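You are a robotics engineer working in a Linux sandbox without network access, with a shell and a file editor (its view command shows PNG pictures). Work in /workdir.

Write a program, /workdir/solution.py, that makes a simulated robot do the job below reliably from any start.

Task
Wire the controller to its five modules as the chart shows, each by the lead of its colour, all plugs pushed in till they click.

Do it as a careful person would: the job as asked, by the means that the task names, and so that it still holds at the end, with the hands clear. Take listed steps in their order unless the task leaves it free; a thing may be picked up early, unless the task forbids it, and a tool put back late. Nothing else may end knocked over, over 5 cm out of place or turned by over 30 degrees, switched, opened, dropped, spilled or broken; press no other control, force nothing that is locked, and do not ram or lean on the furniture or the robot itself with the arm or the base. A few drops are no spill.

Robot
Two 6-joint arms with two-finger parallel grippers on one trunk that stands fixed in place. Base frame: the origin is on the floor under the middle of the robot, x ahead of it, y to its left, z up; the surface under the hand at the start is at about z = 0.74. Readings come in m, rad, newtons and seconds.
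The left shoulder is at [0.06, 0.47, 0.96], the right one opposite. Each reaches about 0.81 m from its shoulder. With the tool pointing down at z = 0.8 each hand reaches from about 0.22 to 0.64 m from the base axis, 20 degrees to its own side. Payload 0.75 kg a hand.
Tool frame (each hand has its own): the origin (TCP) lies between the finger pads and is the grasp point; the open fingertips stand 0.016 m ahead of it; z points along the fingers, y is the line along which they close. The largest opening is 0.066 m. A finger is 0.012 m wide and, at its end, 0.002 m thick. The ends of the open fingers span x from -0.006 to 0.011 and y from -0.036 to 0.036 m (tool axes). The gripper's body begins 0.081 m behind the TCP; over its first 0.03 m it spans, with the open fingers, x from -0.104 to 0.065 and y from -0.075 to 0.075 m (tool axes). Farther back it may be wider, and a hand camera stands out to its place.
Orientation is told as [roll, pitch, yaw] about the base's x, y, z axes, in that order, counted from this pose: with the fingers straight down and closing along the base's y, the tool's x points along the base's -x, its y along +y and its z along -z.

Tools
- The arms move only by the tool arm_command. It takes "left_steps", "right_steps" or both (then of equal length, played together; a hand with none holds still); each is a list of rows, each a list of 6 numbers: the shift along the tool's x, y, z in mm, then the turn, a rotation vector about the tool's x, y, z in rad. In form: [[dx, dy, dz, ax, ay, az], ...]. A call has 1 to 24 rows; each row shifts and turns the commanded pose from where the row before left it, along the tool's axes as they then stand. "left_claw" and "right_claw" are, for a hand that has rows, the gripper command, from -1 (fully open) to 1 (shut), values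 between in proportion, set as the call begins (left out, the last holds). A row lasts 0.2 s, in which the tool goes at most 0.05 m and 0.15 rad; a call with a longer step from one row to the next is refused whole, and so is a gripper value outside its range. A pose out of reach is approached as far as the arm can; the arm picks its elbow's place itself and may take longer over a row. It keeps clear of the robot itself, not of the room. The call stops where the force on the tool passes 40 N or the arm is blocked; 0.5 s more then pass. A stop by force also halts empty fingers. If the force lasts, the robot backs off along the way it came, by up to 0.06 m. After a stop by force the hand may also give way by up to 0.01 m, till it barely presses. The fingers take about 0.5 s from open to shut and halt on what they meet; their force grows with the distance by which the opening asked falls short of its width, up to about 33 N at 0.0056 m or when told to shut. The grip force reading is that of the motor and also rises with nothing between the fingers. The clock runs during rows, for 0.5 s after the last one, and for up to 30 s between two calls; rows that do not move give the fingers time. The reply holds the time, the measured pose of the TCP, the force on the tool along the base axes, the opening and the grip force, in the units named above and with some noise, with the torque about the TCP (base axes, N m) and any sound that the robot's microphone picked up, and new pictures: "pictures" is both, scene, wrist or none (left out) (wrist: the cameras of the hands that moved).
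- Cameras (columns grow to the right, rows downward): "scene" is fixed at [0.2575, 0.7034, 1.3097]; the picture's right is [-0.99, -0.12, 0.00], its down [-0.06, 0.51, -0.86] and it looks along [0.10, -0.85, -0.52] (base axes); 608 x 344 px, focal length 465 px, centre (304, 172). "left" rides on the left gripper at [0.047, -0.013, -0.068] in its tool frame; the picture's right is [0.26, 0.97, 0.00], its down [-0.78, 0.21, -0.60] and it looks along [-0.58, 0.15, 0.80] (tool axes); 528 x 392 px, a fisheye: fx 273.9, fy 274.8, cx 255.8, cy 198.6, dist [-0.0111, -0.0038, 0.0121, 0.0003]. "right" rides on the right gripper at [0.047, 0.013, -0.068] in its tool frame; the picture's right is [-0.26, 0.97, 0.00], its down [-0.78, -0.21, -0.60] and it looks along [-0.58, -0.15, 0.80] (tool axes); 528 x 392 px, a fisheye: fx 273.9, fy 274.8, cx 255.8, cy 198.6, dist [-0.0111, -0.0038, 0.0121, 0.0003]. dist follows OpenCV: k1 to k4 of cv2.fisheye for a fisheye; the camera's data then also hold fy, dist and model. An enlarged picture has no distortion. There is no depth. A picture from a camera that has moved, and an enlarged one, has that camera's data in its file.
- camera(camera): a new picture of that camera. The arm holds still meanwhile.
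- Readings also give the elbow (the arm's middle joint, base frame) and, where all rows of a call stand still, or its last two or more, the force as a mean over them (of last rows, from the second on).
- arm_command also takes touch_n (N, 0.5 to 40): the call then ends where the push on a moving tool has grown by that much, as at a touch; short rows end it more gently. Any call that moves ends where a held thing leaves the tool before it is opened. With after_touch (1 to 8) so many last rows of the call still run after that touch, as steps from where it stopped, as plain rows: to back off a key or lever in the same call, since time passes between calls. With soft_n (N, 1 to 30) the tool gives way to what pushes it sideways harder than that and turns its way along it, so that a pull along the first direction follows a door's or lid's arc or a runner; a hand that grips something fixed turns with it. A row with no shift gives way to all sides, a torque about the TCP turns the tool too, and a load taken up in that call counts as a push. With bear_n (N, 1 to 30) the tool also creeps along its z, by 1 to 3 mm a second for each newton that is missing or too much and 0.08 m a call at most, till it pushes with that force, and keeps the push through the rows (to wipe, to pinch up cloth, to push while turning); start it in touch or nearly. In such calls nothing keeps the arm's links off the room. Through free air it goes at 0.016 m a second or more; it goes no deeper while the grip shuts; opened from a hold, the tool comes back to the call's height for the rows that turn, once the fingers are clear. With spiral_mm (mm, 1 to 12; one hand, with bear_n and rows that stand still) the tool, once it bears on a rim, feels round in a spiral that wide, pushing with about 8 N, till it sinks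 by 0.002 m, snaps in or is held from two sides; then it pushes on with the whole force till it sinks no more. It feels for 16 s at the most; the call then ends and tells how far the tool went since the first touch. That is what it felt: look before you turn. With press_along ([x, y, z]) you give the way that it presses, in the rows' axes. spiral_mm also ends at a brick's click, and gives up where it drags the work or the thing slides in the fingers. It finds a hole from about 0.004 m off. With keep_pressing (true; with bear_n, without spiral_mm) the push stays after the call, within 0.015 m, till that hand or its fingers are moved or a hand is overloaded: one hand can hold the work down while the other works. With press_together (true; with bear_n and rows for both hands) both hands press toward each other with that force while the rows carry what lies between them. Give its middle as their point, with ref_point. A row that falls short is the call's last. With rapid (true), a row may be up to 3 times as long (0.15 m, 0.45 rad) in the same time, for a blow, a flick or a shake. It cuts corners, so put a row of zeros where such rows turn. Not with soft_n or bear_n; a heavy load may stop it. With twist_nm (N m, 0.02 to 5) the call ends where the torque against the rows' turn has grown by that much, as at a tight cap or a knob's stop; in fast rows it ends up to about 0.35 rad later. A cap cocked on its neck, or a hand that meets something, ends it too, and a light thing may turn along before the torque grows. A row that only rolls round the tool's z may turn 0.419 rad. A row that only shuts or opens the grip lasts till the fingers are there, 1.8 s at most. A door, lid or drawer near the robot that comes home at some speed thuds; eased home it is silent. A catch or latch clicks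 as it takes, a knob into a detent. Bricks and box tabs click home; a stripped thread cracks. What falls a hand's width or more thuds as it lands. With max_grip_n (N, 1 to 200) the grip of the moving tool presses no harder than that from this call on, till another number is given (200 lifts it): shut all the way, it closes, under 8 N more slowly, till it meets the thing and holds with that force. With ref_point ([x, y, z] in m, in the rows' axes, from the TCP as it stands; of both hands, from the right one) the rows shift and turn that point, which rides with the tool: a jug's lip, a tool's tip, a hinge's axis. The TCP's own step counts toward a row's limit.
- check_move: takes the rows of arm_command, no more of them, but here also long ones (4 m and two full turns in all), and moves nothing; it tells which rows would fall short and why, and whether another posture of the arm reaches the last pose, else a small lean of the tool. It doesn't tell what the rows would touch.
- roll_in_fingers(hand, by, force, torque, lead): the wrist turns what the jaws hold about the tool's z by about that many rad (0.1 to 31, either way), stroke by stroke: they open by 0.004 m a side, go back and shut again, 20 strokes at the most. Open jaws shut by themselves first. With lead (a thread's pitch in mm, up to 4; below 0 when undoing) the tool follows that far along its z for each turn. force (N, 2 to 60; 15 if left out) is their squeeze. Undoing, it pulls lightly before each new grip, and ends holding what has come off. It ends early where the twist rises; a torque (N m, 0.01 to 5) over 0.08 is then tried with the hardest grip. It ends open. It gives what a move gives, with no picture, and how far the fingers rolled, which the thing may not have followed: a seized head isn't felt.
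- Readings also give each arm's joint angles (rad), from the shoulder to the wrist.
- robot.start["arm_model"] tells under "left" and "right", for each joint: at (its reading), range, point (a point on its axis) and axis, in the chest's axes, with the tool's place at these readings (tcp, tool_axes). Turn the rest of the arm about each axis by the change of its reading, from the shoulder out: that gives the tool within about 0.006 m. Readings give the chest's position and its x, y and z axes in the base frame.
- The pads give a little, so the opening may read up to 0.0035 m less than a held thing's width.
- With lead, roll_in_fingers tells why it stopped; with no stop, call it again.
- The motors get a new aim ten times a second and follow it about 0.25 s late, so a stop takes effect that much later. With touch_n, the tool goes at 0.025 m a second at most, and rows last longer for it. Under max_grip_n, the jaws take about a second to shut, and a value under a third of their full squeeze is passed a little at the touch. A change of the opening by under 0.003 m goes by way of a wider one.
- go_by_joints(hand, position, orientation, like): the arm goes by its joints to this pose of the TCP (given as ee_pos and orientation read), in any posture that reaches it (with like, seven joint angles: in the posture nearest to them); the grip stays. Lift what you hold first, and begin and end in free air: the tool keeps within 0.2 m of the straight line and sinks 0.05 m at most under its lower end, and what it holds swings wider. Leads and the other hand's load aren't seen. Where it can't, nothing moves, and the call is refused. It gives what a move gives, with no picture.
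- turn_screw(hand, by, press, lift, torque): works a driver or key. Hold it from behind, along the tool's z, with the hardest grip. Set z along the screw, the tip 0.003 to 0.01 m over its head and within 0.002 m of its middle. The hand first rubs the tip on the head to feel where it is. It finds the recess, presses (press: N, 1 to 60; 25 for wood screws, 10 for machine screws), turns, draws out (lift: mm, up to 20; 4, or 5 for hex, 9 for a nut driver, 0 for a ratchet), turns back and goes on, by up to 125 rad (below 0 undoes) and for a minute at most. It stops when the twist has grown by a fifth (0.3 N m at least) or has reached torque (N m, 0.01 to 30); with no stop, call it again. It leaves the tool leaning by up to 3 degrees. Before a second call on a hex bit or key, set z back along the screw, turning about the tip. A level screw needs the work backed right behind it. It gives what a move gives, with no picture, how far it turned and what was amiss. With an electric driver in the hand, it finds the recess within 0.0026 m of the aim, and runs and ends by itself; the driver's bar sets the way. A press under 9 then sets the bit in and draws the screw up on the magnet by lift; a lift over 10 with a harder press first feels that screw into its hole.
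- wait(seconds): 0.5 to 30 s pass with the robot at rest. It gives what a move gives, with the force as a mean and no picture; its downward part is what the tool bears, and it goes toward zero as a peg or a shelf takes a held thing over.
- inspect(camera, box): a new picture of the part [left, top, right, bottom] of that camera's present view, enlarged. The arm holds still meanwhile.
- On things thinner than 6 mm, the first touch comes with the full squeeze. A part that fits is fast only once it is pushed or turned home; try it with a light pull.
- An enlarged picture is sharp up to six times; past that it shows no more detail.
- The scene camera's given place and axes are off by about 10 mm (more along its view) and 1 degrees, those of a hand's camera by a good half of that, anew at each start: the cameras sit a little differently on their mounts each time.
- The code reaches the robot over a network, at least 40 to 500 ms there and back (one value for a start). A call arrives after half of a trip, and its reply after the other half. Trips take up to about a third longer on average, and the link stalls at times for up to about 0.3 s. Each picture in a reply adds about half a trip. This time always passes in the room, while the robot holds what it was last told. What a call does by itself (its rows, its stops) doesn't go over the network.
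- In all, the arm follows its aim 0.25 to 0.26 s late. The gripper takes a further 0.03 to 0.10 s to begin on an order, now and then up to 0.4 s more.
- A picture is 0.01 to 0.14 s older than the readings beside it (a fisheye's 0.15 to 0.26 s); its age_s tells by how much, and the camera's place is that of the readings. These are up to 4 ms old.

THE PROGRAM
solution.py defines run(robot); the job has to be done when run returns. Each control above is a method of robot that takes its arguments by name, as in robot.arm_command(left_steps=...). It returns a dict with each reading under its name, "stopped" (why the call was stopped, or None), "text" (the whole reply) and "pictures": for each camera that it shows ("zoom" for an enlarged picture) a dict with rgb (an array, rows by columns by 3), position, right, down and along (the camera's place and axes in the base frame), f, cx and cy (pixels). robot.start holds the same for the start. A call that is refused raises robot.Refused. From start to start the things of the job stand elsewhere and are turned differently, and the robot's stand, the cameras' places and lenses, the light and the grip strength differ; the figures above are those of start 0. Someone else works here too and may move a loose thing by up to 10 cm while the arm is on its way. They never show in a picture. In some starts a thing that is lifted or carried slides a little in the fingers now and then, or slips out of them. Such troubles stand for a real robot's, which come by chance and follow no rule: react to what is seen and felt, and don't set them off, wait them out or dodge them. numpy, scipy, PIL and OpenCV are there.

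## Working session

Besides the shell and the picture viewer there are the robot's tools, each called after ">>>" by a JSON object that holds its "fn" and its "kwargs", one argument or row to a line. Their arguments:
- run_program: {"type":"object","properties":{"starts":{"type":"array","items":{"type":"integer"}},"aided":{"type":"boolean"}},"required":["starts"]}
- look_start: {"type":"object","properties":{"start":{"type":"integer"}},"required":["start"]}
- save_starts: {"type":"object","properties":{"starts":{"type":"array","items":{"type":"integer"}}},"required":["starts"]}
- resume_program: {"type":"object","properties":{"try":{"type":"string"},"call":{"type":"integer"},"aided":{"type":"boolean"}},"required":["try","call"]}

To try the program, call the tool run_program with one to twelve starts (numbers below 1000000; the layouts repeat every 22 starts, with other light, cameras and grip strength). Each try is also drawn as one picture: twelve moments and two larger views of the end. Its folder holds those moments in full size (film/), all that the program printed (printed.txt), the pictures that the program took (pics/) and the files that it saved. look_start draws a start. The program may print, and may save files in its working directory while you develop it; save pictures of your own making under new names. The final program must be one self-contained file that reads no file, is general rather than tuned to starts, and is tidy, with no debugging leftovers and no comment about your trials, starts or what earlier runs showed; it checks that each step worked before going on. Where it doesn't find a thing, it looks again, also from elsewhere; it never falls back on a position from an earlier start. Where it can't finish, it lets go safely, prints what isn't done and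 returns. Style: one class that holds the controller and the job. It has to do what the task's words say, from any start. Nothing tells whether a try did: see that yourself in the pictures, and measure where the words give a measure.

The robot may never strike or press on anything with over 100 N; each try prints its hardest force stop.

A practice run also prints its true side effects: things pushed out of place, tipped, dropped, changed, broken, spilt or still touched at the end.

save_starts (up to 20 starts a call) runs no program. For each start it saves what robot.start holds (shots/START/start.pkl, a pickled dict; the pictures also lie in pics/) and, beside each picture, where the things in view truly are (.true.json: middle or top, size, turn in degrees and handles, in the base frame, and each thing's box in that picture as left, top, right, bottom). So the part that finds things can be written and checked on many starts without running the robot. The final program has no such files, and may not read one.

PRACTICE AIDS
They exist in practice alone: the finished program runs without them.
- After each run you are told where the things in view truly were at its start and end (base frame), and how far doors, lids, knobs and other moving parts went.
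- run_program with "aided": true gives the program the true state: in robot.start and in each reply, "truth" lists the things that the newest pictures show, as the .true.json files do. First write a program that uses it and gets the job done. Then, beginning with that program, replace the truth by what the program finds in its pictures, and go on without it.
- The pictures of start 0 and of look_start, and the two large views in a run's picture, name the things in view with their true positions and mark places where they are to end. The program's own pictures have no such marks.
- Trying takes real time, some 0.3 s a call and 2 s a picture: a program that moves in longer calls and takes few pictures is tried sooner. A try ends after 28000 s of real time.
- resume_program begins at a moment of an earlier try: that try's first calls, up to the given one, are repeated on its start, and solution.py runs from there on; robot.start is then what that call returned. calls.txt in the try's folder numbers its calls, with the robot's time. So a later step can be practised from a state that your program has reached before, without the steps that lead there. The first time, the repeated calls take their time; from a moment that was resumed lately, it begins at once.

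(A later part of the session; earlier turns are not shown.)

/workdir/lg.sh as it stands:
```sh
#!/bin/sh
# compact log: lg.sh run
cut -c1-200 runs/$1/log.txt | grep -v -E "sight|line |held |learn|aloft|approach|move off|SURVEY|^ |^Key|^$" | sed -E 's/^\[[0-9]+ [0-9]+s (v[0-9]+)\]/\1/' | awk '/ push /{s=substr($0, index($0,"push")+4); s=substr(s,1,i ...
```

>>> {"fn": "run_program", "kwargs": {
  "starts": [22,25,26,28,39,41]
}}

```text
start 22: the program ran to its end; ended at 975 s after 529 calls; force stops 1, the hardest at 40 N; side effects: none; picture: runs/020_start22/film.png
truly, at the start (base frame, m): green lead middle [0.272, 0.111, 0.743]; green plug middle [0.382, 0.143, 0.747], turned -87.0 degrees; green plug middle [0.385, 0.089, 0.747], turned -87.0 degrees; white lead middle [0.28, -0.12, 0.745]; white plug middle [0.392, -0.094, 0.747], turned -86.0 degrees; white plug middle [0.391, -0.147, 0.747], turned -91.0 degrees; black lead middle [0.352, -0.089, 0.744]; black plug middle [0.465, -0.058, 0.747], turned -87.0 degrees; black plug middle [0.463, -0.113, 0.747], turned -88.0 degrees; yellow lead middle [0.37, 0.191, 0.743]; yellow plug middle [0.478, 0.167, 0.747], turned -109.0 degrees; yellow plug middle [0.461, 0.116, 0.747], turned -109.0 degrees; red lead middle [0.333, -0.039, 0.744]; red plug middle [0.411, 0.047, 0.747], turned -58.0 degrees; red plug middle [0.441, 0.0, 0.747], turned -57.0 degrees; top cover middle [0.433, -0.355, 0.747], turned -90.0 degrees
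truly, at the end (base frame, m): green lead middle [0.272, 0.111, 0.743]; green plug middle [0.382, 0.143, 0.748], turned -87.0 degrees; green plug middle [0.385, 0.089, 0.748], turned -87.0 degrees; white lead middle [0.399, 0.165, 0.764]; white plug middle [0.507, 0.12, 0.78], turned 95.0 degrees; white plug middle [0.507, 0.19, 0.782], turned 95.0 degrees; black lead middle [0.401, -0.065, 0.771]; black plug middle [0.508, -0.108, 0.782], turned -90.0 degrees; black plug middle [0.507, -0.039, 0.781], turned 84.0 degrees; yellow lead middle [0.37, 0.191, 0.743]; yellow plug middle [0.478, 0.167, 0.748], turned -109.0 degrees; yellow plug middle [0.461, 0.116, 0.748], turned -109.0 degrees; red lead middle [0.426, -0.013, 0.774]; red plug middle [0.506, 0.001, 0.781], turned -91.0 degrees; red plug middle [0.544, -0.047, 0.836], turned -88.0 degrees; divider disc middle [0.348, -0.38, 0.747], turned -90.0 degrees
dev cap
seated 4 {'snap': 5, 'pop': 0} setbacks 8 1153s

start 25: the program ran to its end; ended at 947 s after 571 calls; force stops 0; side effects: none; picture: runs/020_start25/film.png
truly, at the start (base frame, m): green lead middle [0.334, 0.046, 0.743]; green plug middle [0.44, 0.09, 0.747], turned -81.0 degrees; green plug middle [0.448, 0.036, 0.747], turned -81.0 degrees; white lead middle [0.325, -0.121, 0.744]; white plug middle [0.441, -0.105, 0.747], turned -95.0 degrees; white plug middle [0.431, -0.155, 0.747], turned -97.0 degrees; black lead middle [0.327, -0.197, 0.746]; black plug middle [0.435, -0.235, 0.747], turned -124.0 degrees; black plug middle [0.406, -0.279, 0.747], turned -125.0 degrees; yellow lead middle [0.275, 0.164, 0.743]; yellow plug middle [0.387, 0.189, 0.747], turned -91.0 degrees; yellow plug middle [0.386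, 0.135, 0.747], turned -91.0 degrees; red lead middle [0.276, -0.042, 0.743]; red plug middle [0.383, -0.001, 0.747], turned -83.0 degrees; red plug middle [0.39, -0.055, 0.747], turned -83.0 degrees; top cover middle [0.433, -0.405, 0.747], turned -90.0 degrees
truly, at the end (base frame, m): green lead middle [0.407, 0.105, 0.765]; green plug middle [0.507, 0.029, 0.78], turned 92.0 degrees; green plug middle [0.507, 0.205, 0.781], turned -91.0 degrees; white lead middle [0.398, 0.098, 0.762]; white plug middle [0.507, 0.14, 0.781], turned 91.0 degrees; black lead middle [0.407, -0.136, 0.757]; black plug middle [0.507, -0.158, 0.782], turned -91.0 degrees; black plug middle [0.507, -0.091, 0.781], turned -87.0 degrees; yellow lead middle [0.409, -0.115, 0.766]; yellow plug middle [0.507, -0.011, 0.781], turned -90.0 degrees; yellow plug middle [0.507, -0.219, 0.783], turned -92.0 degrees; red lead middle [0.416, -0.162, 0.768]; red plug middle [0.507, -0.282, 0.781], turned -91.0 degrees; red plug middle [0.507, -0.05, 0.781], turned 89.0 degrees; divider disc middle [0.348, -0.43, 0.747], turned -90.0 degrees; lamp core middle [0.343, -0.505, 0.752], turned -90.0 degrees
All ten plugs have clicked in.
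seated 10 {'snap': 10, 'pop': 0} setbacks 1 1207s

start 26: the program ran to its end; ended at 1256 s after 832 calls; force stops 3, the hardest at 42 N; side effects: none; picture: runs/020_start26/film.png
truly, at the start (base frame, m): green lead middle [0.307, 0.135, 0.744]; green plug middle [0.422, 0.151, 0.747], turned -97.0 degrees; green plug middle [0.415, 0.097, 0.747], turned -95.0 degrees; white lead middle [0.282, -0.124, 0.743]; white plug middle [0.39, -0.09, 0.747], turned -84.0 degrees; white plug middle [0.395, -0.142, 0.747], turned -91.0 degrees; black lead middle [0.308, -0.192, 0.744]; black plug middle [0.422, -0.196, 0.747], turned -104.0 degrees; black plug middle [0.407, -0.25, 0.747], turned -107.0 degrees; yellow lead middle [0.352, 0.277, 0.743]; yellow plug middle [0.466, 0.293, 0.747], turned -96.0 degrees; yellow plug middle [0.46, 0.239, 0.747], turned -96.0 degrees; red lead middle [0.318, 0.067, 0.744]; red plug middle [0.424, 0.04, 0.747], turned -118.0 degrees; red plug middle [0.407, -0.014, 0.747], turned -122.0 degrees; divider disc middle [0.348, -0.38, 0.747], turned -90.0 degrees
truly, at the end (base frame, m): green lead middle [0.411, 0.161, 0.766]; green plug middle [0.507, 0.08, 0.781], turned 101.0 degrees; green plug middle [0.508, 0.255, 0.782], turned -90.0 degrees; white lead middle [0.398, 0.161, 0.762]; white plug middle [0.507, 0.19, 0.781], turned -90.0 degrees; white plug middle [0.507, 0.12, 0.781], turned -88.0 degrees; black lead middle [0.399, -0.08, 0.757]; black plug middle [0.507, -0.04, 0.781], turned -90.0 degrees; black plug middle [0.507, -0.108, 0.781], turned -89.0 degrees; yellow lead middle [0.41, -0.063, 0.764]; yellow plug middle [0.508, 0.04, 0.782], turned -90.0 degrees; yellow plug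 middle [0.508, -0.17, 0.782], turned -90.0 degrees; red lead middle [0.416, -0.113, 0.765]; red plug middle [0.507, 0.001, 0.781], turned -91.0 degrees; red plug middle [0.508, -0.232, 0.782], turned 90.0 degrees; divider disc middle [0.348, -0.38, 0.747], turned -90.0 degrees
All ten plugs have clicked in.
seated 10 {'snap': 10, 'pop': 0} setbacks 4 1684s

start 28: the program ran to its end; ended at 1052 s after 715 calls; force stops 0; side effects: none; picture: runs/020_start28/film.png
truly, at the start (base frame, m): green lead middle [0.267, 0.116, 0.744]; green plug middle [0.371, 0.176, 0.748], turned -73.0 degrees; green plug middle [0.381, 0.094, 0.748], turned -83.0 degrees; white lead middle [0.258, -0.046, 0.743]; white plug middle [0.36, 0.006, 0.747], turned -77.0 degrees; white plug middle [0.373, -0.046, 0.747], turned -77.0 degrees; black lead middle [0.375, -0.068, 0.743]; black plug middle [0.484, -0.024, 0.747], turned -111.0 degrees; black plug middle [0.465, -0.074, 0.747], turned -111.0 degrees; yellow lead middle [0.376, 0.156, 0.744]; yellow plug middle [0.463, 0.231, 0.747], turned -64.0 degrees; yellow plug middle [0.489, 0.181, 0.747], turned -64.0 degrees; red lead middle [0.366, 0.112, 0.744]; red plug middle [0.481, 0.135, 0.748], turned -91.0 degrees; red plug middle [0.475, 0.082, 0.747], turned -88.0 degrees; top cover middle [0.433, -0.305, 0.747], turned -90.0 degrees
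truly, at the end (base frame, m): green lead middle [0.405, 0.219, 0.759]; green plug middle [0.508, 0.305, 0.781], turned -89.0 degrees; green plug middle [0.507, 0.13, 0.781], turned -89.0 degrees; white lead middle [0.399, 0.217, 0.762]; white plug middle [0.508, 0.24, 0.781], turned -91.0 degrees; white plug middle [0.507, 0.17, 0.78], turned -91.0 degrees; black lead middle [0.422, -0.052, 0.758]; black plug middle [0.507, 0.011, 0.781], turned -92.0 degrees; black plug middle [0.508, -0.058, 0.781], turned -89.0 degrees; yellow lead middle [0.41, -0.014, 0.76]; yellow plug middle [0.507, 0.09, 0.781], turned -90.0 degrees; yellow plug middle [0.508, -0.12, 0.782], turned -90.0 degrees; red lead middle [0.414, -0.067, 0.761]; red plug middle [0.507, 0.049, 0.781], turned -88.0 degrees; red plug middle [0.508, -0.182, 0.782], turned -91.0 degrees; lamp core middle [0.343, -0.405, 0.752], turned -90.0 degrees
All ten plugs have clicked in.
seated 10 {'snap': 13, 'pop': 3} setbacks 3 1549s

start 39: the program ran to its end; ended at 1221 s after 767 calls; force stops 0; side effects: none; picture: runs/020_start39/film.png
truly, at the start (base frame, m): green lead middle [0.289, 0.084, 0.744]; green plug middle [0.401, 0.104, 0.748], turned -88.0 degrees; green plug middle [0.4, 0.052, 0.747], turned -93.0 degrees; white lead middle [0.308, -0.139, 0.743]; white plug middle [0.418, -0.107, 0.747], turned -87.0 degrees; white plug middle [0.421, -0.161, 0.747], turned -87.0 degrees; black lead middle [0.332, -0.305, 0.743]; black plug middle [0.439, -0.263, 0.747], turned -82.0 degrees; black plug middle [0.446, -0.316, 0.747], turned -82.0 degrees; yellow lead middle [0.336, 0.144, 0.743]; yellow plug middle [0.416, 0.226, 0.747], turned -59.0 degrees; yellow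 plug middle [0.445, 0.179, 0.747], turned -59.0 degrees; red lead middle [0.304, -0.016, 0.743]; red plug middle [0.416, 0.011, 0.747], turned -90.0 degrees; red plug middle [0.416, -0.043, 0.747], turned -90.0 degrees; divider disc middle [0.348, -0.43, 0.747], turned -90.0 degrees
truly, at the end (base frame, m): green lead middle [0.407, 0.109, 0.767]; green plug middle [0.507, 0.03, 0.78], turned 92.0 degrees; green plug middle [0.508, 0.205, 0.782], turned -90.0 degrees; white lead middle [0.398, 0.106, 0.763]; white plug middle [0.507, 0.07, 0.781], turned 91.0 degrees; white plug middle [0.507, 0.14, 0.781], turned 90.0 degrees; black lead middle [0.405, -0.124, 0.76]; black plug middle [0.508, -0.158, 0.782], turned -90.0 degrees; black plug middle [0.508, -0.09, 0.781], turned -89.0 degrees; yellow lead middle [0.411, -0.118, 0.769]; yellow plug middle [0.508, -0.22, 0.781], turned -92.0 degrees; yellow plug middle [0.507, -0.009, 0.781], turned 91.0 degrees; red lead middle [0.421, -0.155, 0.778]; red plug middle [0.508, -0.282, 0.782], turned -90.0 degrees; red plug middle [0.507, -0.05, 0.782], turned 91.0 degrees; divider disc middle [0.348, -0.43, 0.747], turned -90.0 degrees
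All ten plugs have clicked in.
seated 10 {'snap': 10, 'pop': 0} setbacks 5 1536s

start 41: the program ran to its end; ended at 536 s after 295 calls; force stops 0; side effects: none; picture: runs/020_start41/film.png
truly, at the start (base frame, m): green lead middle [0.297, 0.035, 0.743]; green plug middle [0.396, 0.092, 0.747], turned -74.0 degrees; green plug middle [0.412, 0.04, 0.747], turned -74.0 degrees; white lead middle [0.31, -0.136, 0.743]; white plug middle [0.422, -0.106, 0.747], turned -87.0 degrees; white plug middle [0.421, -0.143, 0.747], turned -79.0 degrees; black lead middle [0.379, -0.219, 0.743]; black plug middle [0.486, -0.26, 0.747], turned -125.0 degrees; black plug middle [0.456, -0.305, 0.747], turned -124.0 degrees; yellow lead middle [0.382, 0.136, 0.743]; yellow plug middle [0.488, 0.128, 0.747], turned -96.0 degrees; yellow plug middle [0.483, 0.074, 0.747], turned -96.0 degrees; red lead middle [0.306, -0.037, 0.743]; red plug middle [0.416, -0.004, 0.747], turned -87.0 degrees; red plug middle [0.419, -0.058, 0.747], turned -87.0 degrees; top cover middle [0.433, -0.405, 0.747], turned -90.0 degrees
truly, at the end (base frame, m): green lead middle [0.297, 0.035, 0.743]; green plug middle [0.396, 0.092, 0.747], turned -74.0 degrees; green plug middle [0.412, 0.041, 0.747], turned -74.0 degrees; white lead middle [0.358, 0.136, 0.768]; white plug middle [0.507, 0.14, 0.781], turned -90.0 degrees; white plug middle [0.313, 0.02, 0.761], turned 64.0 degrees; black lead middle [0.379, -0.22, 0.743]; black plug middle [0.486, -0.26, 0.747], turned -125.0 degrees; black plug middle [0.456, -0.305, 0.747], turned -124.0 degrees; yellow lead middle [0.382, 0.136, 0.743]; yellow plug middle [0.488, 0.128, 0.747], turned -96.0 degrees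; yellow plug middle [0.483, 0.074, 0.747], turned -96.0 degrees; red lead middle [0.305, -0.039, 0.743]; red plug middle [0.416, -0.004, 0.748], turned -87.0 degrees; red plug middle [0.417, -0.058, 0.748], turned -84.0 degrees; divider disc middle [0.348, -0.43, 0.747], turned -90.0 degrees
dev cap
seated 1 {'snap': 2, 'pop': 1} setbacks 8 628s
```

```bash
cd /workdir && for s in 22 41; do echo "== $s"; ./lg.sh 020_start$s; done
```

```text
== 22

v10 HANDLE white (-130,-135,7 yaw 3) 2 s 0 pick right 20 closed 0.0135 LIFT (-210,-10,8 yaw 0) lay (-160,-150,8 yaw -15)
v17 HANDLE white (-205,-18,8 yaw 41) 2 s 0 pick left 20 closed 0.0135 LIFT (-180,-70,8 yaw 0) INSERT SENSOR 0.. HEARD snap..
v28 HANDLE white (-177,-44,7 yaw -25) 1 s 0 pick left 20 closed 0.0135 in hand failed [9, 12, 9, 6, 13, 8] 0.0135 SETBACK the plug does not sit in the fingers as it should lay (-210,0,8 yaw -15)
v35 HANDLE white (-203,-6,7 yaw -19) 1 s 1 pick left 28 closed 0.0135 INSERT IN1 0... HEARD snap..
v47 HANDLE black (-58,-98,7 yaw 2) 2 s 0 pick right 20 closed 0.0138 LIFT (-180,-60,8 yaw 0) INSERT VALVE 0.. HEARD snap..
v60 HANDLE black (-187,-44,8 yaw 79) 1 s 0 pick right 20 closed 0.0138 INSERT OUT3 12.......... STOP stopped in row 6 (right hand): the force on the tool passed its  SETBACK stopped in row 6 (right hand): the force on the tool passed i lay (-220,-40,8 yaw 90)
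v73 HANDLE black (-218,-38,8 yaw 106) 1 s 1 pick right 28 closed 0.0135 INSERT OUT3 12... HEARD snap..
v83 HANDLE red (-123,2,7 yaw 62) 2 s 0 pick left 20 closed 0.0138 LIFT (-160,-80,8 yaw 0) INSERT OUT2 -24 SETBACK something holds the plug back lay (-150,-20,8 yaw 45)
v96 HANDLE red (-149,-17,7 yaw 25) 2 s 1 pick left 20 closed 0.0135 LIFT (-80,-80,8 yaw 0) INSERT OUT2 -24.... HEARD snap..
v106 HANDLE red (-9,-73,7 yaw -168) 1 s 0 PULL SETBACK the plug is out of reach
v110 HANDLE red (-6,-55,7 yaw 158) 1 s 1 PULL SETBACK the plug is out of reach SETBACK no red plug was found
v118 HANDLE red (-22,-72,7 yaw -169) 1 s 3 PULL SETBACK the plug is out of reach
v132 CHECK lost set() strays [(['MOTOR', 'OUT 2'], np.float64(0.6))]
v132 HANDLE red (-16,-41,40 yaw 0) 2 s 0 pick right 28 closed 0.0136 SETBACK the fingers did not close on the plug alone Traceback (most recent call last):
v133 END ['IN 1', 'OUT 3', 'SENSOR', 'VALVE'] {'snap': 5, 'pop': 0} 1153s real, 106s cpu
== 41

v10 HANDLE white (-100,-133,7 yaw 10) 2 s 0 pick right 20 closed 0.0134 LIFT (-200,-30,8 yaw 0) lay (-130,-100,8 yaw 15)
v17 HANDLE white (-205,-41,7 yaw 21) 2 s 0 pick left 20 closed 0.0134 LIFT (-210,50,8 yaw 0) INSERT SENSOR 0.. HEARD snap..
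v27 HANDLE white (-212,-3,8 yaw -98) 1 s 0 pick left 20 SETBACK the plug is not where it was seen
v32 HANDLE white (-209,5,8 yaw -98) 1 s 1 pick left 28 SETBACK the plug is not where it was seen
v37 HANDLE white (-211,10,8 yaw -87) 1 s 2 PULL SETBACK the plug is not where it was seen
v42 HANDLE white (-212,-3,8 yaw -98) 1 s 3 pick left 20 SETBACK the plug is not where it was seen
v57 CHECK lost set() strays [(['IN 1', 'SENSOR'], np.float64(-1.2))]
v57 HANDLE white (-14,150,40 yaw 0) 2 s 0 pick left 20 closed 0.0132 HEARD pop LIFT (-210,50,8 yaw 0) INSERT SENSOR 0.. HEARD snap..
v72 CHECK lost set() strays []
v76 HANDLE white (-208,37,9 yaw -89) 1 s 0 pick left 20 SETBACK the plug is not where it was seen
v81 HANDLE white (-206,29,7 yaw -99) 1 s 1 pick left 28 SETBACK the plug is not where it was seen
v86 HANDLE white (-209,29,8 yaw -86) 1 s 2 PULL SETBACK the plug is not where it was seen
v91 HANDLE white (-208,38,9 yaw -89) 1 s 3 pick left 20 SETBACK the plug is not where it was seen Traceback (most recent call last):
v92 END ['SENSOR'] {'snap': 2, 'pop': 1} 628s real, 109s cpu
```

```bash
cd /workdir && for s in 25 26 28 39; do echo "== $s"; ./lg.sh 020_start$s; done
```

```text
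== 25

v10 HANDLE white (-81,-95,7 yaw -6) 2 s 0 pick right 20 closed 0.0136 LIFT (-210,50,8 yaw 0) lay (-120,-100,8 yaw 0)
v17 HANDLE white (-175,56,7 yaw 27) 2 s 0 pick left 20 closed 0.0134 LIFT (-190,60,8 yaw 0) INSERT SENSOR 0... HEARD snap..
v27 HANDLE white (-183,42,8 yaw -109) 1 s 0 pick left 20 SETBACK the plug is not where it was seen
v32 HANDLE white (-181,31,7 yaw -133) 1 s 1 pick left 28 closed 0.0134 INSERT IN1 0.. HEARD snap..
v43 HANDLE black (-121,-208,8 yaw -41) 2 s 0 pick right 20 closed 0.0136 LIFT (-120,-100,8 yaw 0) INSERT VALVE 0.. HEARD snap..
v54 HANDLE black (-129,-113,8 yaw 110) 1 s 0 pick right 20 closed 0.0134 INSERT OUT3 0.. HEARD snap..
v65 HANDLE red (-138,9,7 yaw 8) 2 s 0 pick right 20 closed 0.0136 LIFT (-120,-80,8 yaw 0) INSERT MOTOR 0.. HEARD snap..
v75 HANDLE red (-132,-77,7 yaw 49) 1 s 0 pick right 20 closed 0.0134 INSERT OUT2 12.. HEARD snap..
v85 HANDLE yellow (-135,199,7 yaw -1) 2 s 0 pick left 20 closed 0.0136 LIFT (-120,-30,8 yaw 0) INSERT OUT1 -24...... HEARD snap..
v95 HANDLE yellow (-61,-63,8 yaw 20) 1 s 0 pick right 20 closed 0.0133 INSERT LAMP 0.................................. HEARD snap..
v111 HANDLE green (-74,46,7 yaw 9) 2 s 0 pick left 20 closed 0.0136 LIFT (-120,40,8 yaw 0) INSERT BUTTON 0..... HEARD snap..
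v122 HANDLE green (-122,42,7 yaw -23) 1 s 0 pick left 20 closed 0.0134 INSERT IN2 -12.. HEARD snap..
v138 CHECK lost set() strays []
v138 END ['BUTTON', 'IN 1', 'IN 2', 'LAMP', 'MOTOR', 'OUT 1', 'OUT 2', 'OUT 3', 'SENSOR', 'VALVE'] {'snap': 10, 'pop': 0} 1207s real, 91s cpu
== 26

v11 HANDLE green (-108,56,7 yaw -7) 2 s 0 pick left 20 closed 0.0134 LIFT (-130,80,8 yaw 0) INSERT BUTTON 0... HEARD snap..
v23 HANDLE green (-142,89,7 yaw -62) 1 s 0 pick left 20 closed 0.0134 INSERT IN2 0.. HEARD snap..
v33 HANDLE white (-126,-182,7 yaw -1) 2 s 0 pick right 20 closed 0.0134 LIFT (-220,-10,8 yaw 0) lay (-70,-110,8 yaw 0)
v40 HANDLE white (-231,-21,8 yaw 32) 2 s 0 pick left 20 closed 0.0134 LIFT (-120,40,8 yaw 0) INSERT SENSOR 0.. HEARD snap..
v51 HANDLE white (-129,48,7 yaw -17) 1 s 0 pick left 20 closed 0.0136 INSERT IN1 0..... HEARD snap..
v61 HANDLE black (-114,-290,7 yaw -18) 2 s 0 pick right 20 closed 0.0134 LIFT (-210,-80,8 yaw 0) INSERT VALVE 0.... HEARD snap..
v71 HANDLE black (-216,-79,7 yaw 63) 1 s 0 pick right 20 closed 0.0134 INSERT OUT3 12.... HEARD snap..
v81 HANDLE red (-107,-25,8 yaw -28) 2 s 0 pick left 20 closed 0.0134 LIFT (-80,-80,8 yaw 0) INSERT OUT2 -24....... STOP stopped in row 6 (left hand): the force on the tool passed its l SETBACK stopped in row 6 (left hand): the force on the tool passed it lay (-90,10,8 yaw -15)
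v93 HANDLE red (-72,-114,7 yaw -41) 2 s 1 pick right 20 closed 0.0138 LIFT (-120,-40,8 yaw 0) INSERT MOTOR 0.. HEARD snap..
v103 HANDLE red (-133,-44,8 yaw 30) 1 s 0 pick right 20 closed 0.0134 INSERT OUT2 24........ SETBACK something holds the plug back lay (-120,-70,8 yaw 15)
v119 HANDLE red (-126,-63,7 yaw 52) 1 s 1 pick right 28 closed 0.0134 INSERT OUT2 12......... HEARD snap..
v133 HANDLE yellow (-57,254,7 yaw -7) 2 s 0 pick left 20 closed 0.0136 LIFT (-170,-70,8 yaw 0) INSERT OUT1 -12...... STOP stopped in row 5 (left hand): the force on the tool passed its l SETBACK stopped in row 5 (left hand): the force on the tool passed it lay (-130,230,8 yaw 0)
v145 HANDLE yellow (-124,232,7 yaw 17) 2 s 1 pick left 20 closed 0.0134 LIFT (-190,-70,8 yaw 0) INSERT OUT1 -12................. STOP stopped in row 4 (left hand): the force on the tool passed its l SETBACK stopped in row 4 (left hand): the force on the tool passed it lay (-120,200,8 yaw 15)
v160 HANDLE yellow (-151,-102,7 yaw -36) 2 s 2 PULL closed 0.007
v165 HANDLE yellow (-112,198,8 yaw 20) 2 s 3 pick left 28 closed 0.0133 LIFT (-140,-60,8 yaw 0) INSERT OUT1 0.. HEARD snap..
v175 HANDLE yellow (-154,-49,7 yaw -3) 1 s 0 pick right 20 closed 0.0134 INSERT LAMP 0.. HEARD snap..
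v194 CHECK lost set() strays []
v194 END ['BUTTON', 'IN 1', 'IN 2', 'LAMP', 'MOTOR', 'OUT 1', 'OUT 2', 'OUT 3', 'SENSOR', 'VALVE'] {'snap': 10, 'pop': 0} 1684s real, 125s cpu
== 28

v10 HANDLE white (-165,-76,7 yaw 12) 2 s 0 pick left 20 closed 0.0136 LIFT (-130,-50,8 yaw 0) INSERT SENSOR 0... HEARD snap..
v20 HANDLE white (-182,-24,7 yaw -47) 1 s 0 pick left 20 closed 0.0138 INSERT IN1 0.. HEARD snap..
v30 HANDLE black (-58,-164,7 yaw -21) 2 s 0 pick right 20 closed 0.0138 LIFT (-120,-80,8 yaw 0) INSERT VALVE 12.............. HEARD snap..
v45 HANDLE black (-115,-138,7 yaw -1) 1 s 0 pick right 20 closed 0.0134 INSERT OUT3 24.. HEARD snap..
v55 HANDLE red (-41,45,7 yaw -1) 2 s 0 pick left 20 closed 0.0136 LIFT (-120,-120,8 yaw 0) INSERT OUT2 -12..... HEARD snap..
v65 HANDLE red (-40,-193,7 yaw -53) 1 s 0 PULL SETBACK the plug is out of reach
v69 HANDLE red (-40,-192,8 yaw -53) 1 s 1 PULL SETBACK the plug is out of reach
v73 HANDLE red (-42,-193,8 yaw -50) 1 s 2 PULL closed 0.0064
v78 HANDLE red (-83,-174,7 yaw -39) 1 s 3 pick right 20 closed 0.0134 INSERT MOTOR 0... HEARD snap..
v88 HANDLE yellow (-60,140,7 yaw 23) 2 s 0 pick left 20 closed 0.0134 LIFT (-80,-120,8 yaw 0) HEARD pop, pop INSERT OUT1 0.... HEARD snap..
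v105 CHECK lost {'SENSOR', 'IN 1'} strays []
v109 HANDLE yellow (-52,-153,8 yaw 2) 1 s 0 pick right 20 closed 0.0134 in hand failed [12, 8, 13, 9, 12, 12] 0.0134 SETBACK the plug does not sit in the fingers as it should lay (-70,-180,8 yaw 0) HEARD pop
v122 CHECK lost {'VALVE'} strays []
v126 HANDLE yellow (-75,-193,7 yaw -31) 1 s 1 pick right 28 closed 0.0134 INSERT LAMP 0.. HEARD snap..
v136 HANDLE black (-57,-155,8 yaw -63) 1 s 0 pick left 28 closed 0.0134 lay (-190,-160,8 yaw -90)
v143 HANDLE black (-182,-156,8 yaw -52) 1 s 0 pick right 20 closed 0.0134 INSERT VALVE 12.. HEARD snap..
v153 HANDLE green (-128,78,7 yaw -2) 2 s 0 pick left 20 closed 0.0134 LIFT (-180,40,8 yaw 0) INSERT BUTTON 0.. HEARD snap..
v163 HANDLE green (-165,52,7 yaw -51) 1 s 0 pick left 20 closed 0.0134 INSERT IN2 0.. HEARD snap..
v173 HANDLE white (-235,101,8 yaw -13) 2 s 0 pick left 20 closed 0.0134 LIFT (-120,30,8 yaw 0) INSERT SENSOR 0.. HEARD snap..
v183 HANDLE white (-129,22,7 yaw -38) 1 s 0 pick left 20 closed 0.0134 INSERT IN1 0... HEARD snap..
v199 CHECK lost set() strays []
v199 END ['BUTTON', 'IN 1', 'IN 2', 'LAMP', 'MOTOR', 'OUT 1', 'OUT 2', 'OUT 3', 'SENSOR', 'VALVE'] {'snap': 13, 'pop': 3} 1549s real, 119s cpu
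== 39

v12 HANDLE white (-104,-97,7 yaw 2) 2 s 0 pick right 20 closed 0.0134 LIFT (-200,-10,8 yaw 0) lay (-130,-110,8 yaw 0)
v19 HANDLE white (-129,-135,7 yaw 18) 2 s 0 pick right 20 closed 0.0134 LIFT (-220,50,8 yaw 0) lay (-130,-80,8 yaw 0)
v26 HANDLE white (-236,43,8 yaw 40) 2 s 0 pick left 20 closed 0.0132 LIFT (-200,-10,8 yaw 0) INSERT SENSOR 0.. HEARD snap..
v37 HANDLE white (-215,-4,7 yaw -56) 1 s 0 pick left 20 closed 0.0134 INSERT IN1 0.... HEARD snap..
v48 HANDLE black (-83,-251,8 yaw 8) 2 s 0 pick right 20 closed 0.0134 LIFT (-120,-80,8 yaw 0) INSERT VALVE 0.. HEARD snap..
v58 HANDLE black (-127,-71,8 yaw 91) 1 s 0 pick right 20 closed 0.0132 INSERT OUT3 0.. HEARD snap..
v68 HANDLE red (-106,20,7 yaw -0) 2 s 0 pick right 20 closed 0.0134 LIFT (-120,-60,8 yaw 0) INSERT MOTOR 0.. HEARD snap..
v78 HANDLE red (-122,-65,7 yaw 40) 1 s 0 pick right 20 closed 0.0132 INSERT OUT2 12.. HEARD snap..
v88 HANDLE yellow (-105,236,7 yaw 31) 2 s 0 pick left 20 closed 0.0134 LIFT (-120,-30,8 yaw 0) INSERT OUT1 -24 SETBACK something holds the plug back lay (-140,240,8 yaw 30)
v102 HANDLE yellow (-65,-89,7 yaw -100) 2 s 1 pick right -30 SETBACK the plug is out of reach
v107 HANDLE green (-120,63,7 yaw -2) 2 s 0 pick left 20 closed 0.0134 LIFT (-80,30,8 yaw 0) INSERT BUTTON 0.. HEARD snap..
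v117 HANDLE green (-75,36,7 yaw -20) 1 s 0 pick left 20 closed 0.0132 INSERT IN2 -12 lay (-90,10,8 yaw -30)
v129 HANDLE green (-91,10,7 yaw -31) 1 s 1 pick left 28 closed 0.0134 in hand failed [25, 25, 25, 25, 12, 15] 0.0134 SETBACK a cable has caught on the plug lay (-70,40,8 yaw -15)
v136 HANDLE green (-70,37,7 yaw -18) 1 s 2 PULL closed 0.0063
v141 HANDLE green (-120,49,7 yaw -24) 1 s 3 pick left 20 closed 0.0132 INSERT IN2 -12.. HEARD snap..
v154 HANDLE yellow (-182,170,7 yaw 34) 2 s 2 PULL closed 0.0065
v159 HANDLE yellow (-90,-79,7 yaw -70) 2 s 3 pick right 28 closed 0.0134 LIFT (-120,10,8 yaw 0) INSERT LAMP 0 in hand failed [18, 19, 18, 9, 22, 20] 0.0134 SETBACK the plug does not sit in the fingers as it should lay (-220,-110,8 yaw -90)
v171 HANDLE yellow (-131,-39,7 yaw 30) 2 s 4 pick right 16 closed 0.0134 LIFT (-120,10,8 yaw 0) INSERT LAMP 0... HEARD snap..
v181 HANDLE yellow (-111,-4,7 yaw 122) 1 s 0 pick right 20 closed 0.0134 INSERT OUT1 12.... HEARD snap..
v197 CHECK lost set() strays []
v197 END ['BUTTON', 'IN 1', 'IN 2', 'LAMP', 'MOTOR', 'OUT 1', 'OUT 2', 'OUT 3', 'SENSOR', 'VALVE'] {'snap': 10, 'pop': 0} 1536s real, 117s cpu
```

```bash
cd /workdir && python3 top.py 020_start41+020_start22 0,1,2,5,7,8,9 4 1.8
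```

```text
(no output)
```

View /workdir/tmp/m.png

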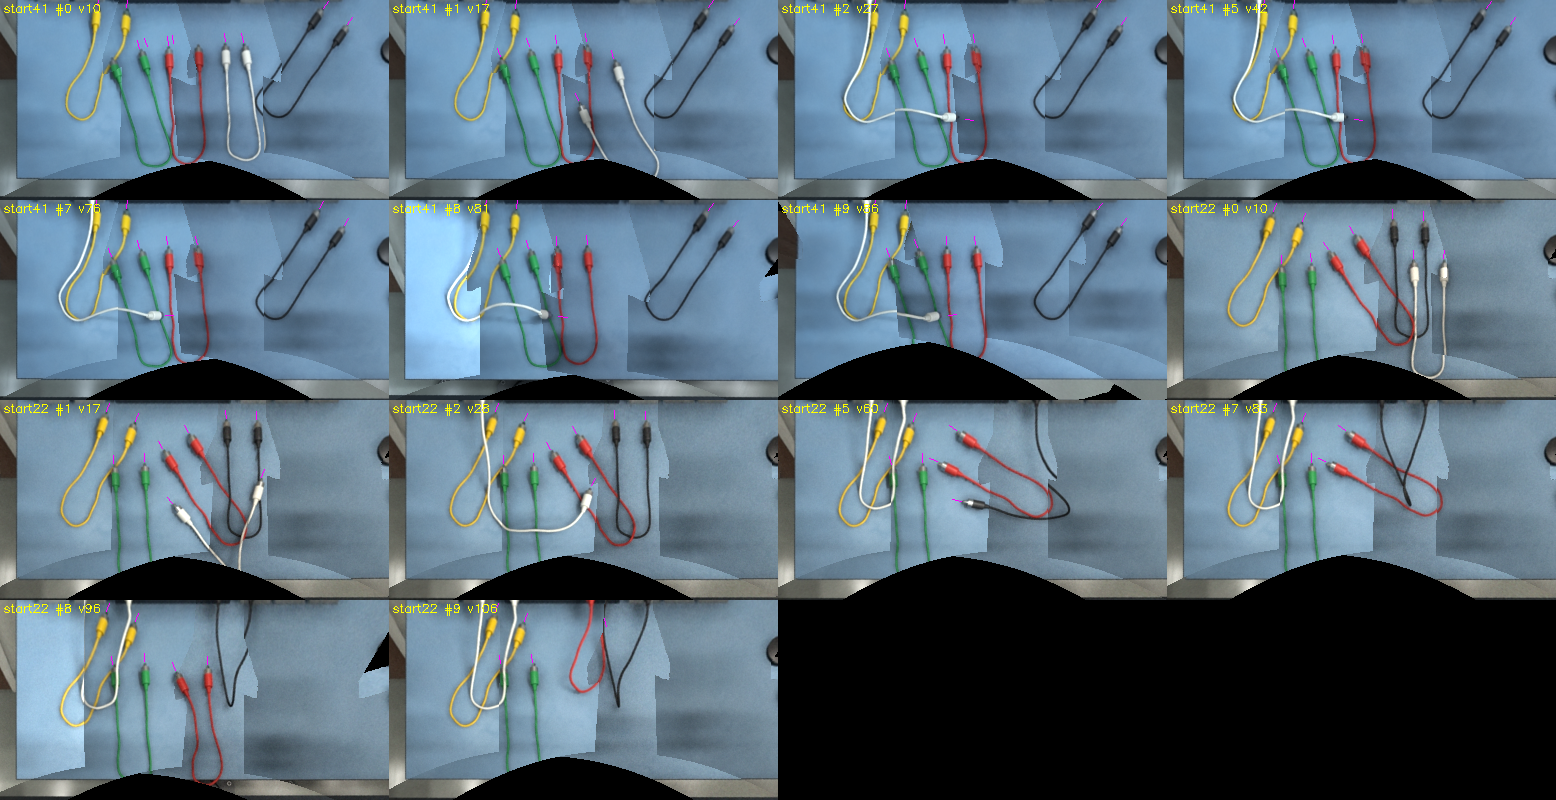

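```bash
cd /workdir && ls runs/020_start41/film | head -20; python3 - <<'E'
import cv2,glob,numpy as np
ims=[]
for r in ('020_start41','020_start22'):
    f=sorted(glob.glob(f'runs/{r}/film/*'))
    im=cv2.imread(f[-1]);print(f[-1],im.shape);ims.append(cv2.resize(im,None,fx=760/im.shape[1],fy=760/im.shape[1]))
cv2.imwrite('tmp/m.png',np.hstack(ims))
E
grep -A3 -E "LIFT" runs/020_start22/log.txt | tail -8 | cut -c1-200
```

```text
00_0s.png
01_28s.png
02_56s.png
03_81s.png
04_108s.png
05_142s.png
06_189s.png
07_236s.png
08_296s.png
09_367s.png
10_457s.png
11_536s.png
runs/020_start41/film/11_536s.png (400, 640, 3)
runs/020_start22/film/11_975s.png (400, 640, 3)
[362 689s v86]   INSERT OUT2 -24
[365 694s v87]    sight 74 0.83 [-0.9 -0.8 -1.5]
[366 694s v88]    line tip [-22.7  -1.5  -6.1] corr [-0.5 -1.  -0.6] hole 12 23 held [-1.8 -0.1 14.1] 20 34
--
[417 782s v99]   LIFT (-80,-80,8 yaw 0)
[428 808s v99]   INSERT OUT2 -24
[431 811s v100]    sight 72 0.74 [-0.5 -0.2 -1.2]
[432 811s v101]    line tip [-20.5  -1.8  -1.5] corr [-0.3 -0.8 -0.7] hole 12 18 held [-2.3 -0.1 13.2] 19 27
```

View /workdir/tmp/m.png

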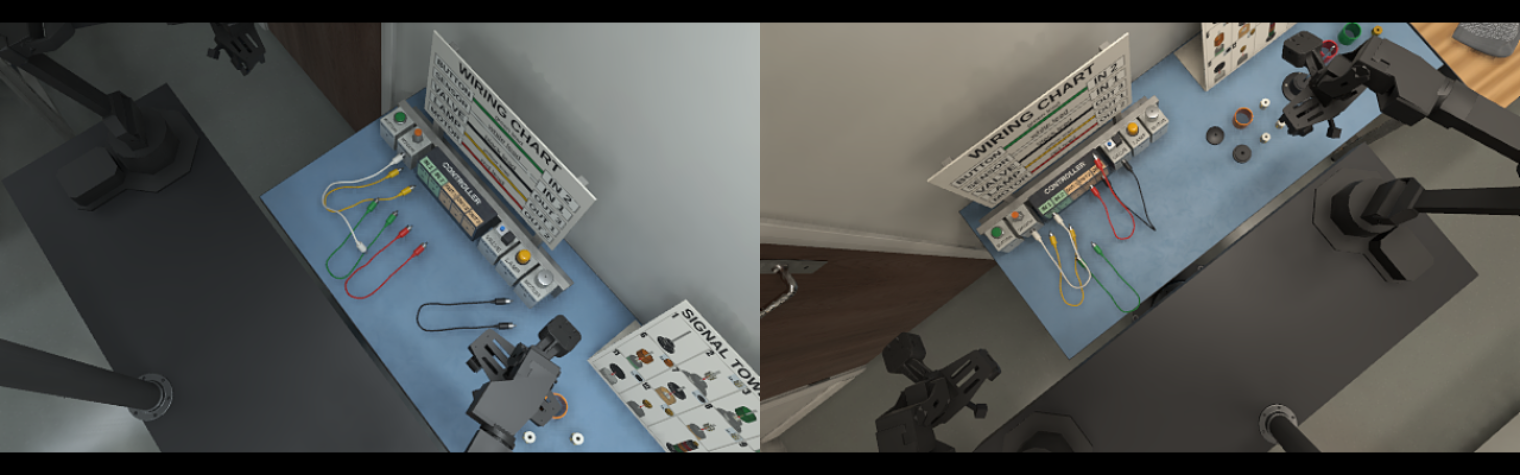

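```bash
cd /workdir && f() { awk -v a=$2 -v b=$3 '{match($0,/v[0-9]+\]/); n=substr($0,RSTART+1,RLENGTH-2)+0; if(n>=a&&n<=b) print}' runs/$1/log.txt | grep -v -E "SURVEY|approach" | sed -E 's/^\[[0-9]+ [0-9]+s //; s/ +/ /g' | cut -c1-150; echo; }; f 020_start22 86 91; f 020_start26 84 88; f 020_start26 136 140; f 020_start39 91 97; f 020_start22 132 133
```

```text
v86] held [-1.7 -0.1 14.1] tilt 19.9 [33, 33, 33, 33, 15, 28]
v86] LIFT (-160,-80,8 yaw 0)
v86] INSERT OUT2 -24
v87] sight 74 0.83 [-0.9 -0.8 -1.5]
v88] line tip [-22.7 -1.5 -6.1] corr [-0.5 -1. -0.6] hole 12 23 held [-1.8 -0.1 14.1] 20 34
v88] move off [ 0. 2.4 -3.4] tries 4
v89] line tip [-4. -2.2 3.8] corr [-0.6 -1. -0.5] NOHOLE held [-1.7 -0.1 14.1] 19 31
v89] move off [ 2.1 -2.4 4.1] tries 4
v90] line tip [-6. 2.9 -4.3] corr [-0.3 -0.9 -0.4] hole 12 22 held [-1.7 -0.1 14. ] 20 27
v90] move off [ 0. -1.2 1.2] tries 4
v91] line tip [-3.8 1.3 -1.4] corr [-0.1 -0.9 -0.5] hole 12 22 held [-1.7 -0.1 14. ] 20 29
v91] move off [ 1.4 -0.6 3.1] tries 4

v84] held [-1.2 -0.1 14.4] tilt 19.3 [33, 33, 33, 33, 11, 17]
v84] LIFT (-80,-80,8 yaw 0)
v84] INSERT OUT2 -24
v85] sight 84 0.81 [ 0.2 -0. -1.2]
v86] line tip [-19.8 -2.6 -1.6] corr [ 0.5 -0.1 -0.2] hole 12 33 held [-0.8 -0.2 14.1] 19 29
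v87] line tip [-4.6 -0.6 -0.1] corr [ 0.6 -0.4 -0.1] hole 12 36 held [-0.7 -0.2 13.9] 19 26
v87] push [ 0.9 -0.6 -0.5] [ 0.2 0.2 -0.1] F [-9.3, 7.3, 2.9]
v87] push [ 1.5 -2.9 -2.9] [ 0.2 0.8 -0.7] F [-15.2, 9.1, 4.2]
v87] push [ 2.9 -4.3 -6.4] [ 0. 0.5 -0.1] F [-19.8, 8.4, 1.8]
v87] push [ 1. -5. -9.3] [ 0.1 0.5 -0.2] F [4.9, -6.2, -1.0]
v88] line tip [-5.8 2.7 6. ] corr [ 0.5 -0.4 -0.1] NOHOLE held [-0. -0.2 12.6] 4 29

v136] held [-2.2 -0.2 13.8] tilt 19.7 [32, 32, 31, 32, 11, 16]
v136] LIFT (-170,-70,8 yaw 0)
v136] INSERT OUT1 -12
v137] learn left False 28 0.26 [ 0.8 15.9 4.3] [-6.5 8. -0.3]
v137] sight 80 0.69 [0. 0. 0.]
v138] line tip [-22.1 -1.1 -3.5] corr [-0.1 -0.2 -0.5] hole 12 38 held [-1.9 -0.3 13.5] 19 32
v139] line tip [-3.7 -0.6 0.6] corr [ 0. -0.5 -0.5] hole 10 33 held [-1.8 -0.3 13.3] 19 30
v139] push [ 0.3 -0.8 0.1] [ 0. 0.2 -0.3] F [-9.1, 6.0, 3.0]
v139] push [ 3.8 -1.8 -4.4] [ 0.5 0.7 -0.3] F [-14.8, 8.1, 2.8]
v139] push [ 3.8 -2. -4.5] [ 0.5 0.7 -0.3] F [2.3, -3.0, -0.1]
v140] line tip [-4.8 2.5 7. ] corr [ 0. -0.5 -0.5] NOHOLE held [-1.9 -0.2 12.2] 5 30
v140] move off [ 0.4 -1.6 0.2] tries 4

v91] held [-1.4 -0.2 13.1] tilt 20.0 [27, 27, 27, 17, 13, 18]
v91] LIFT (-120,-30,8 yaw 0)
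v91] INSERT OUT1 -24
v92] sight 79 0.71 [-1.2 -1.1 -1.3]
v93] line tip [-22.9 -2.2 -4.3] corr [-0.7 -0.3 -0.4] NOHOLE held [-1.3 -0.3 13.1] 19 30
v94] line tip [-15.6 -2.8 -7.1] corr [-0.7 -0.5 -1.1] hole 7 22 held [-1.3 -0.3 13.1] 19 30
v94] move off [-0.8 0.7 -2.2] tries 4
v95] line tip [-3.2 -0.4 2.3] corr [-0.7 -0.4 -1. ] NOHOLE held [-1.3 -0.3 13.1] 19 27
v95] move off [ 0.4 -1.9 0.9] tries 4
v96] line tip [-4.5 2.3 -1. ] corr [-0.7 -0.4 -1. ] NOHOLE held [-1.3 -0.2 13.1] 19 26
v96] move off [ 1.4 -2.1 3.1] tries 4
v97] line tip [-5.4 2.5 -3.4] corr [-0.7 -0.4 -1. ] NOHOLE held [-1.4 -0.2 13.1] 18 26
v97] move off [ 2.2 -1.8 3.6] tries 4

v132] CHECK lost set() strays [(['MOTOR', 'OUT 2'], np.float64(0.6))]
v132] HANDLE red (-16,-41,40 yaw 0) 2 s 0
v132] pick right 28
v132] move off [-0.2 -0.2 -2.5] tries 4
v133] closed 0.0136
v133] SETBACK the fingers did not close on the plug alone
v133] Traceback (most recent call last):
v133] END ['IN 1', 'OUT 3', 'SENSOR', 'VALVE'] {'snap': 5, 'pop': 0} 1153s real, 106s cpu
```

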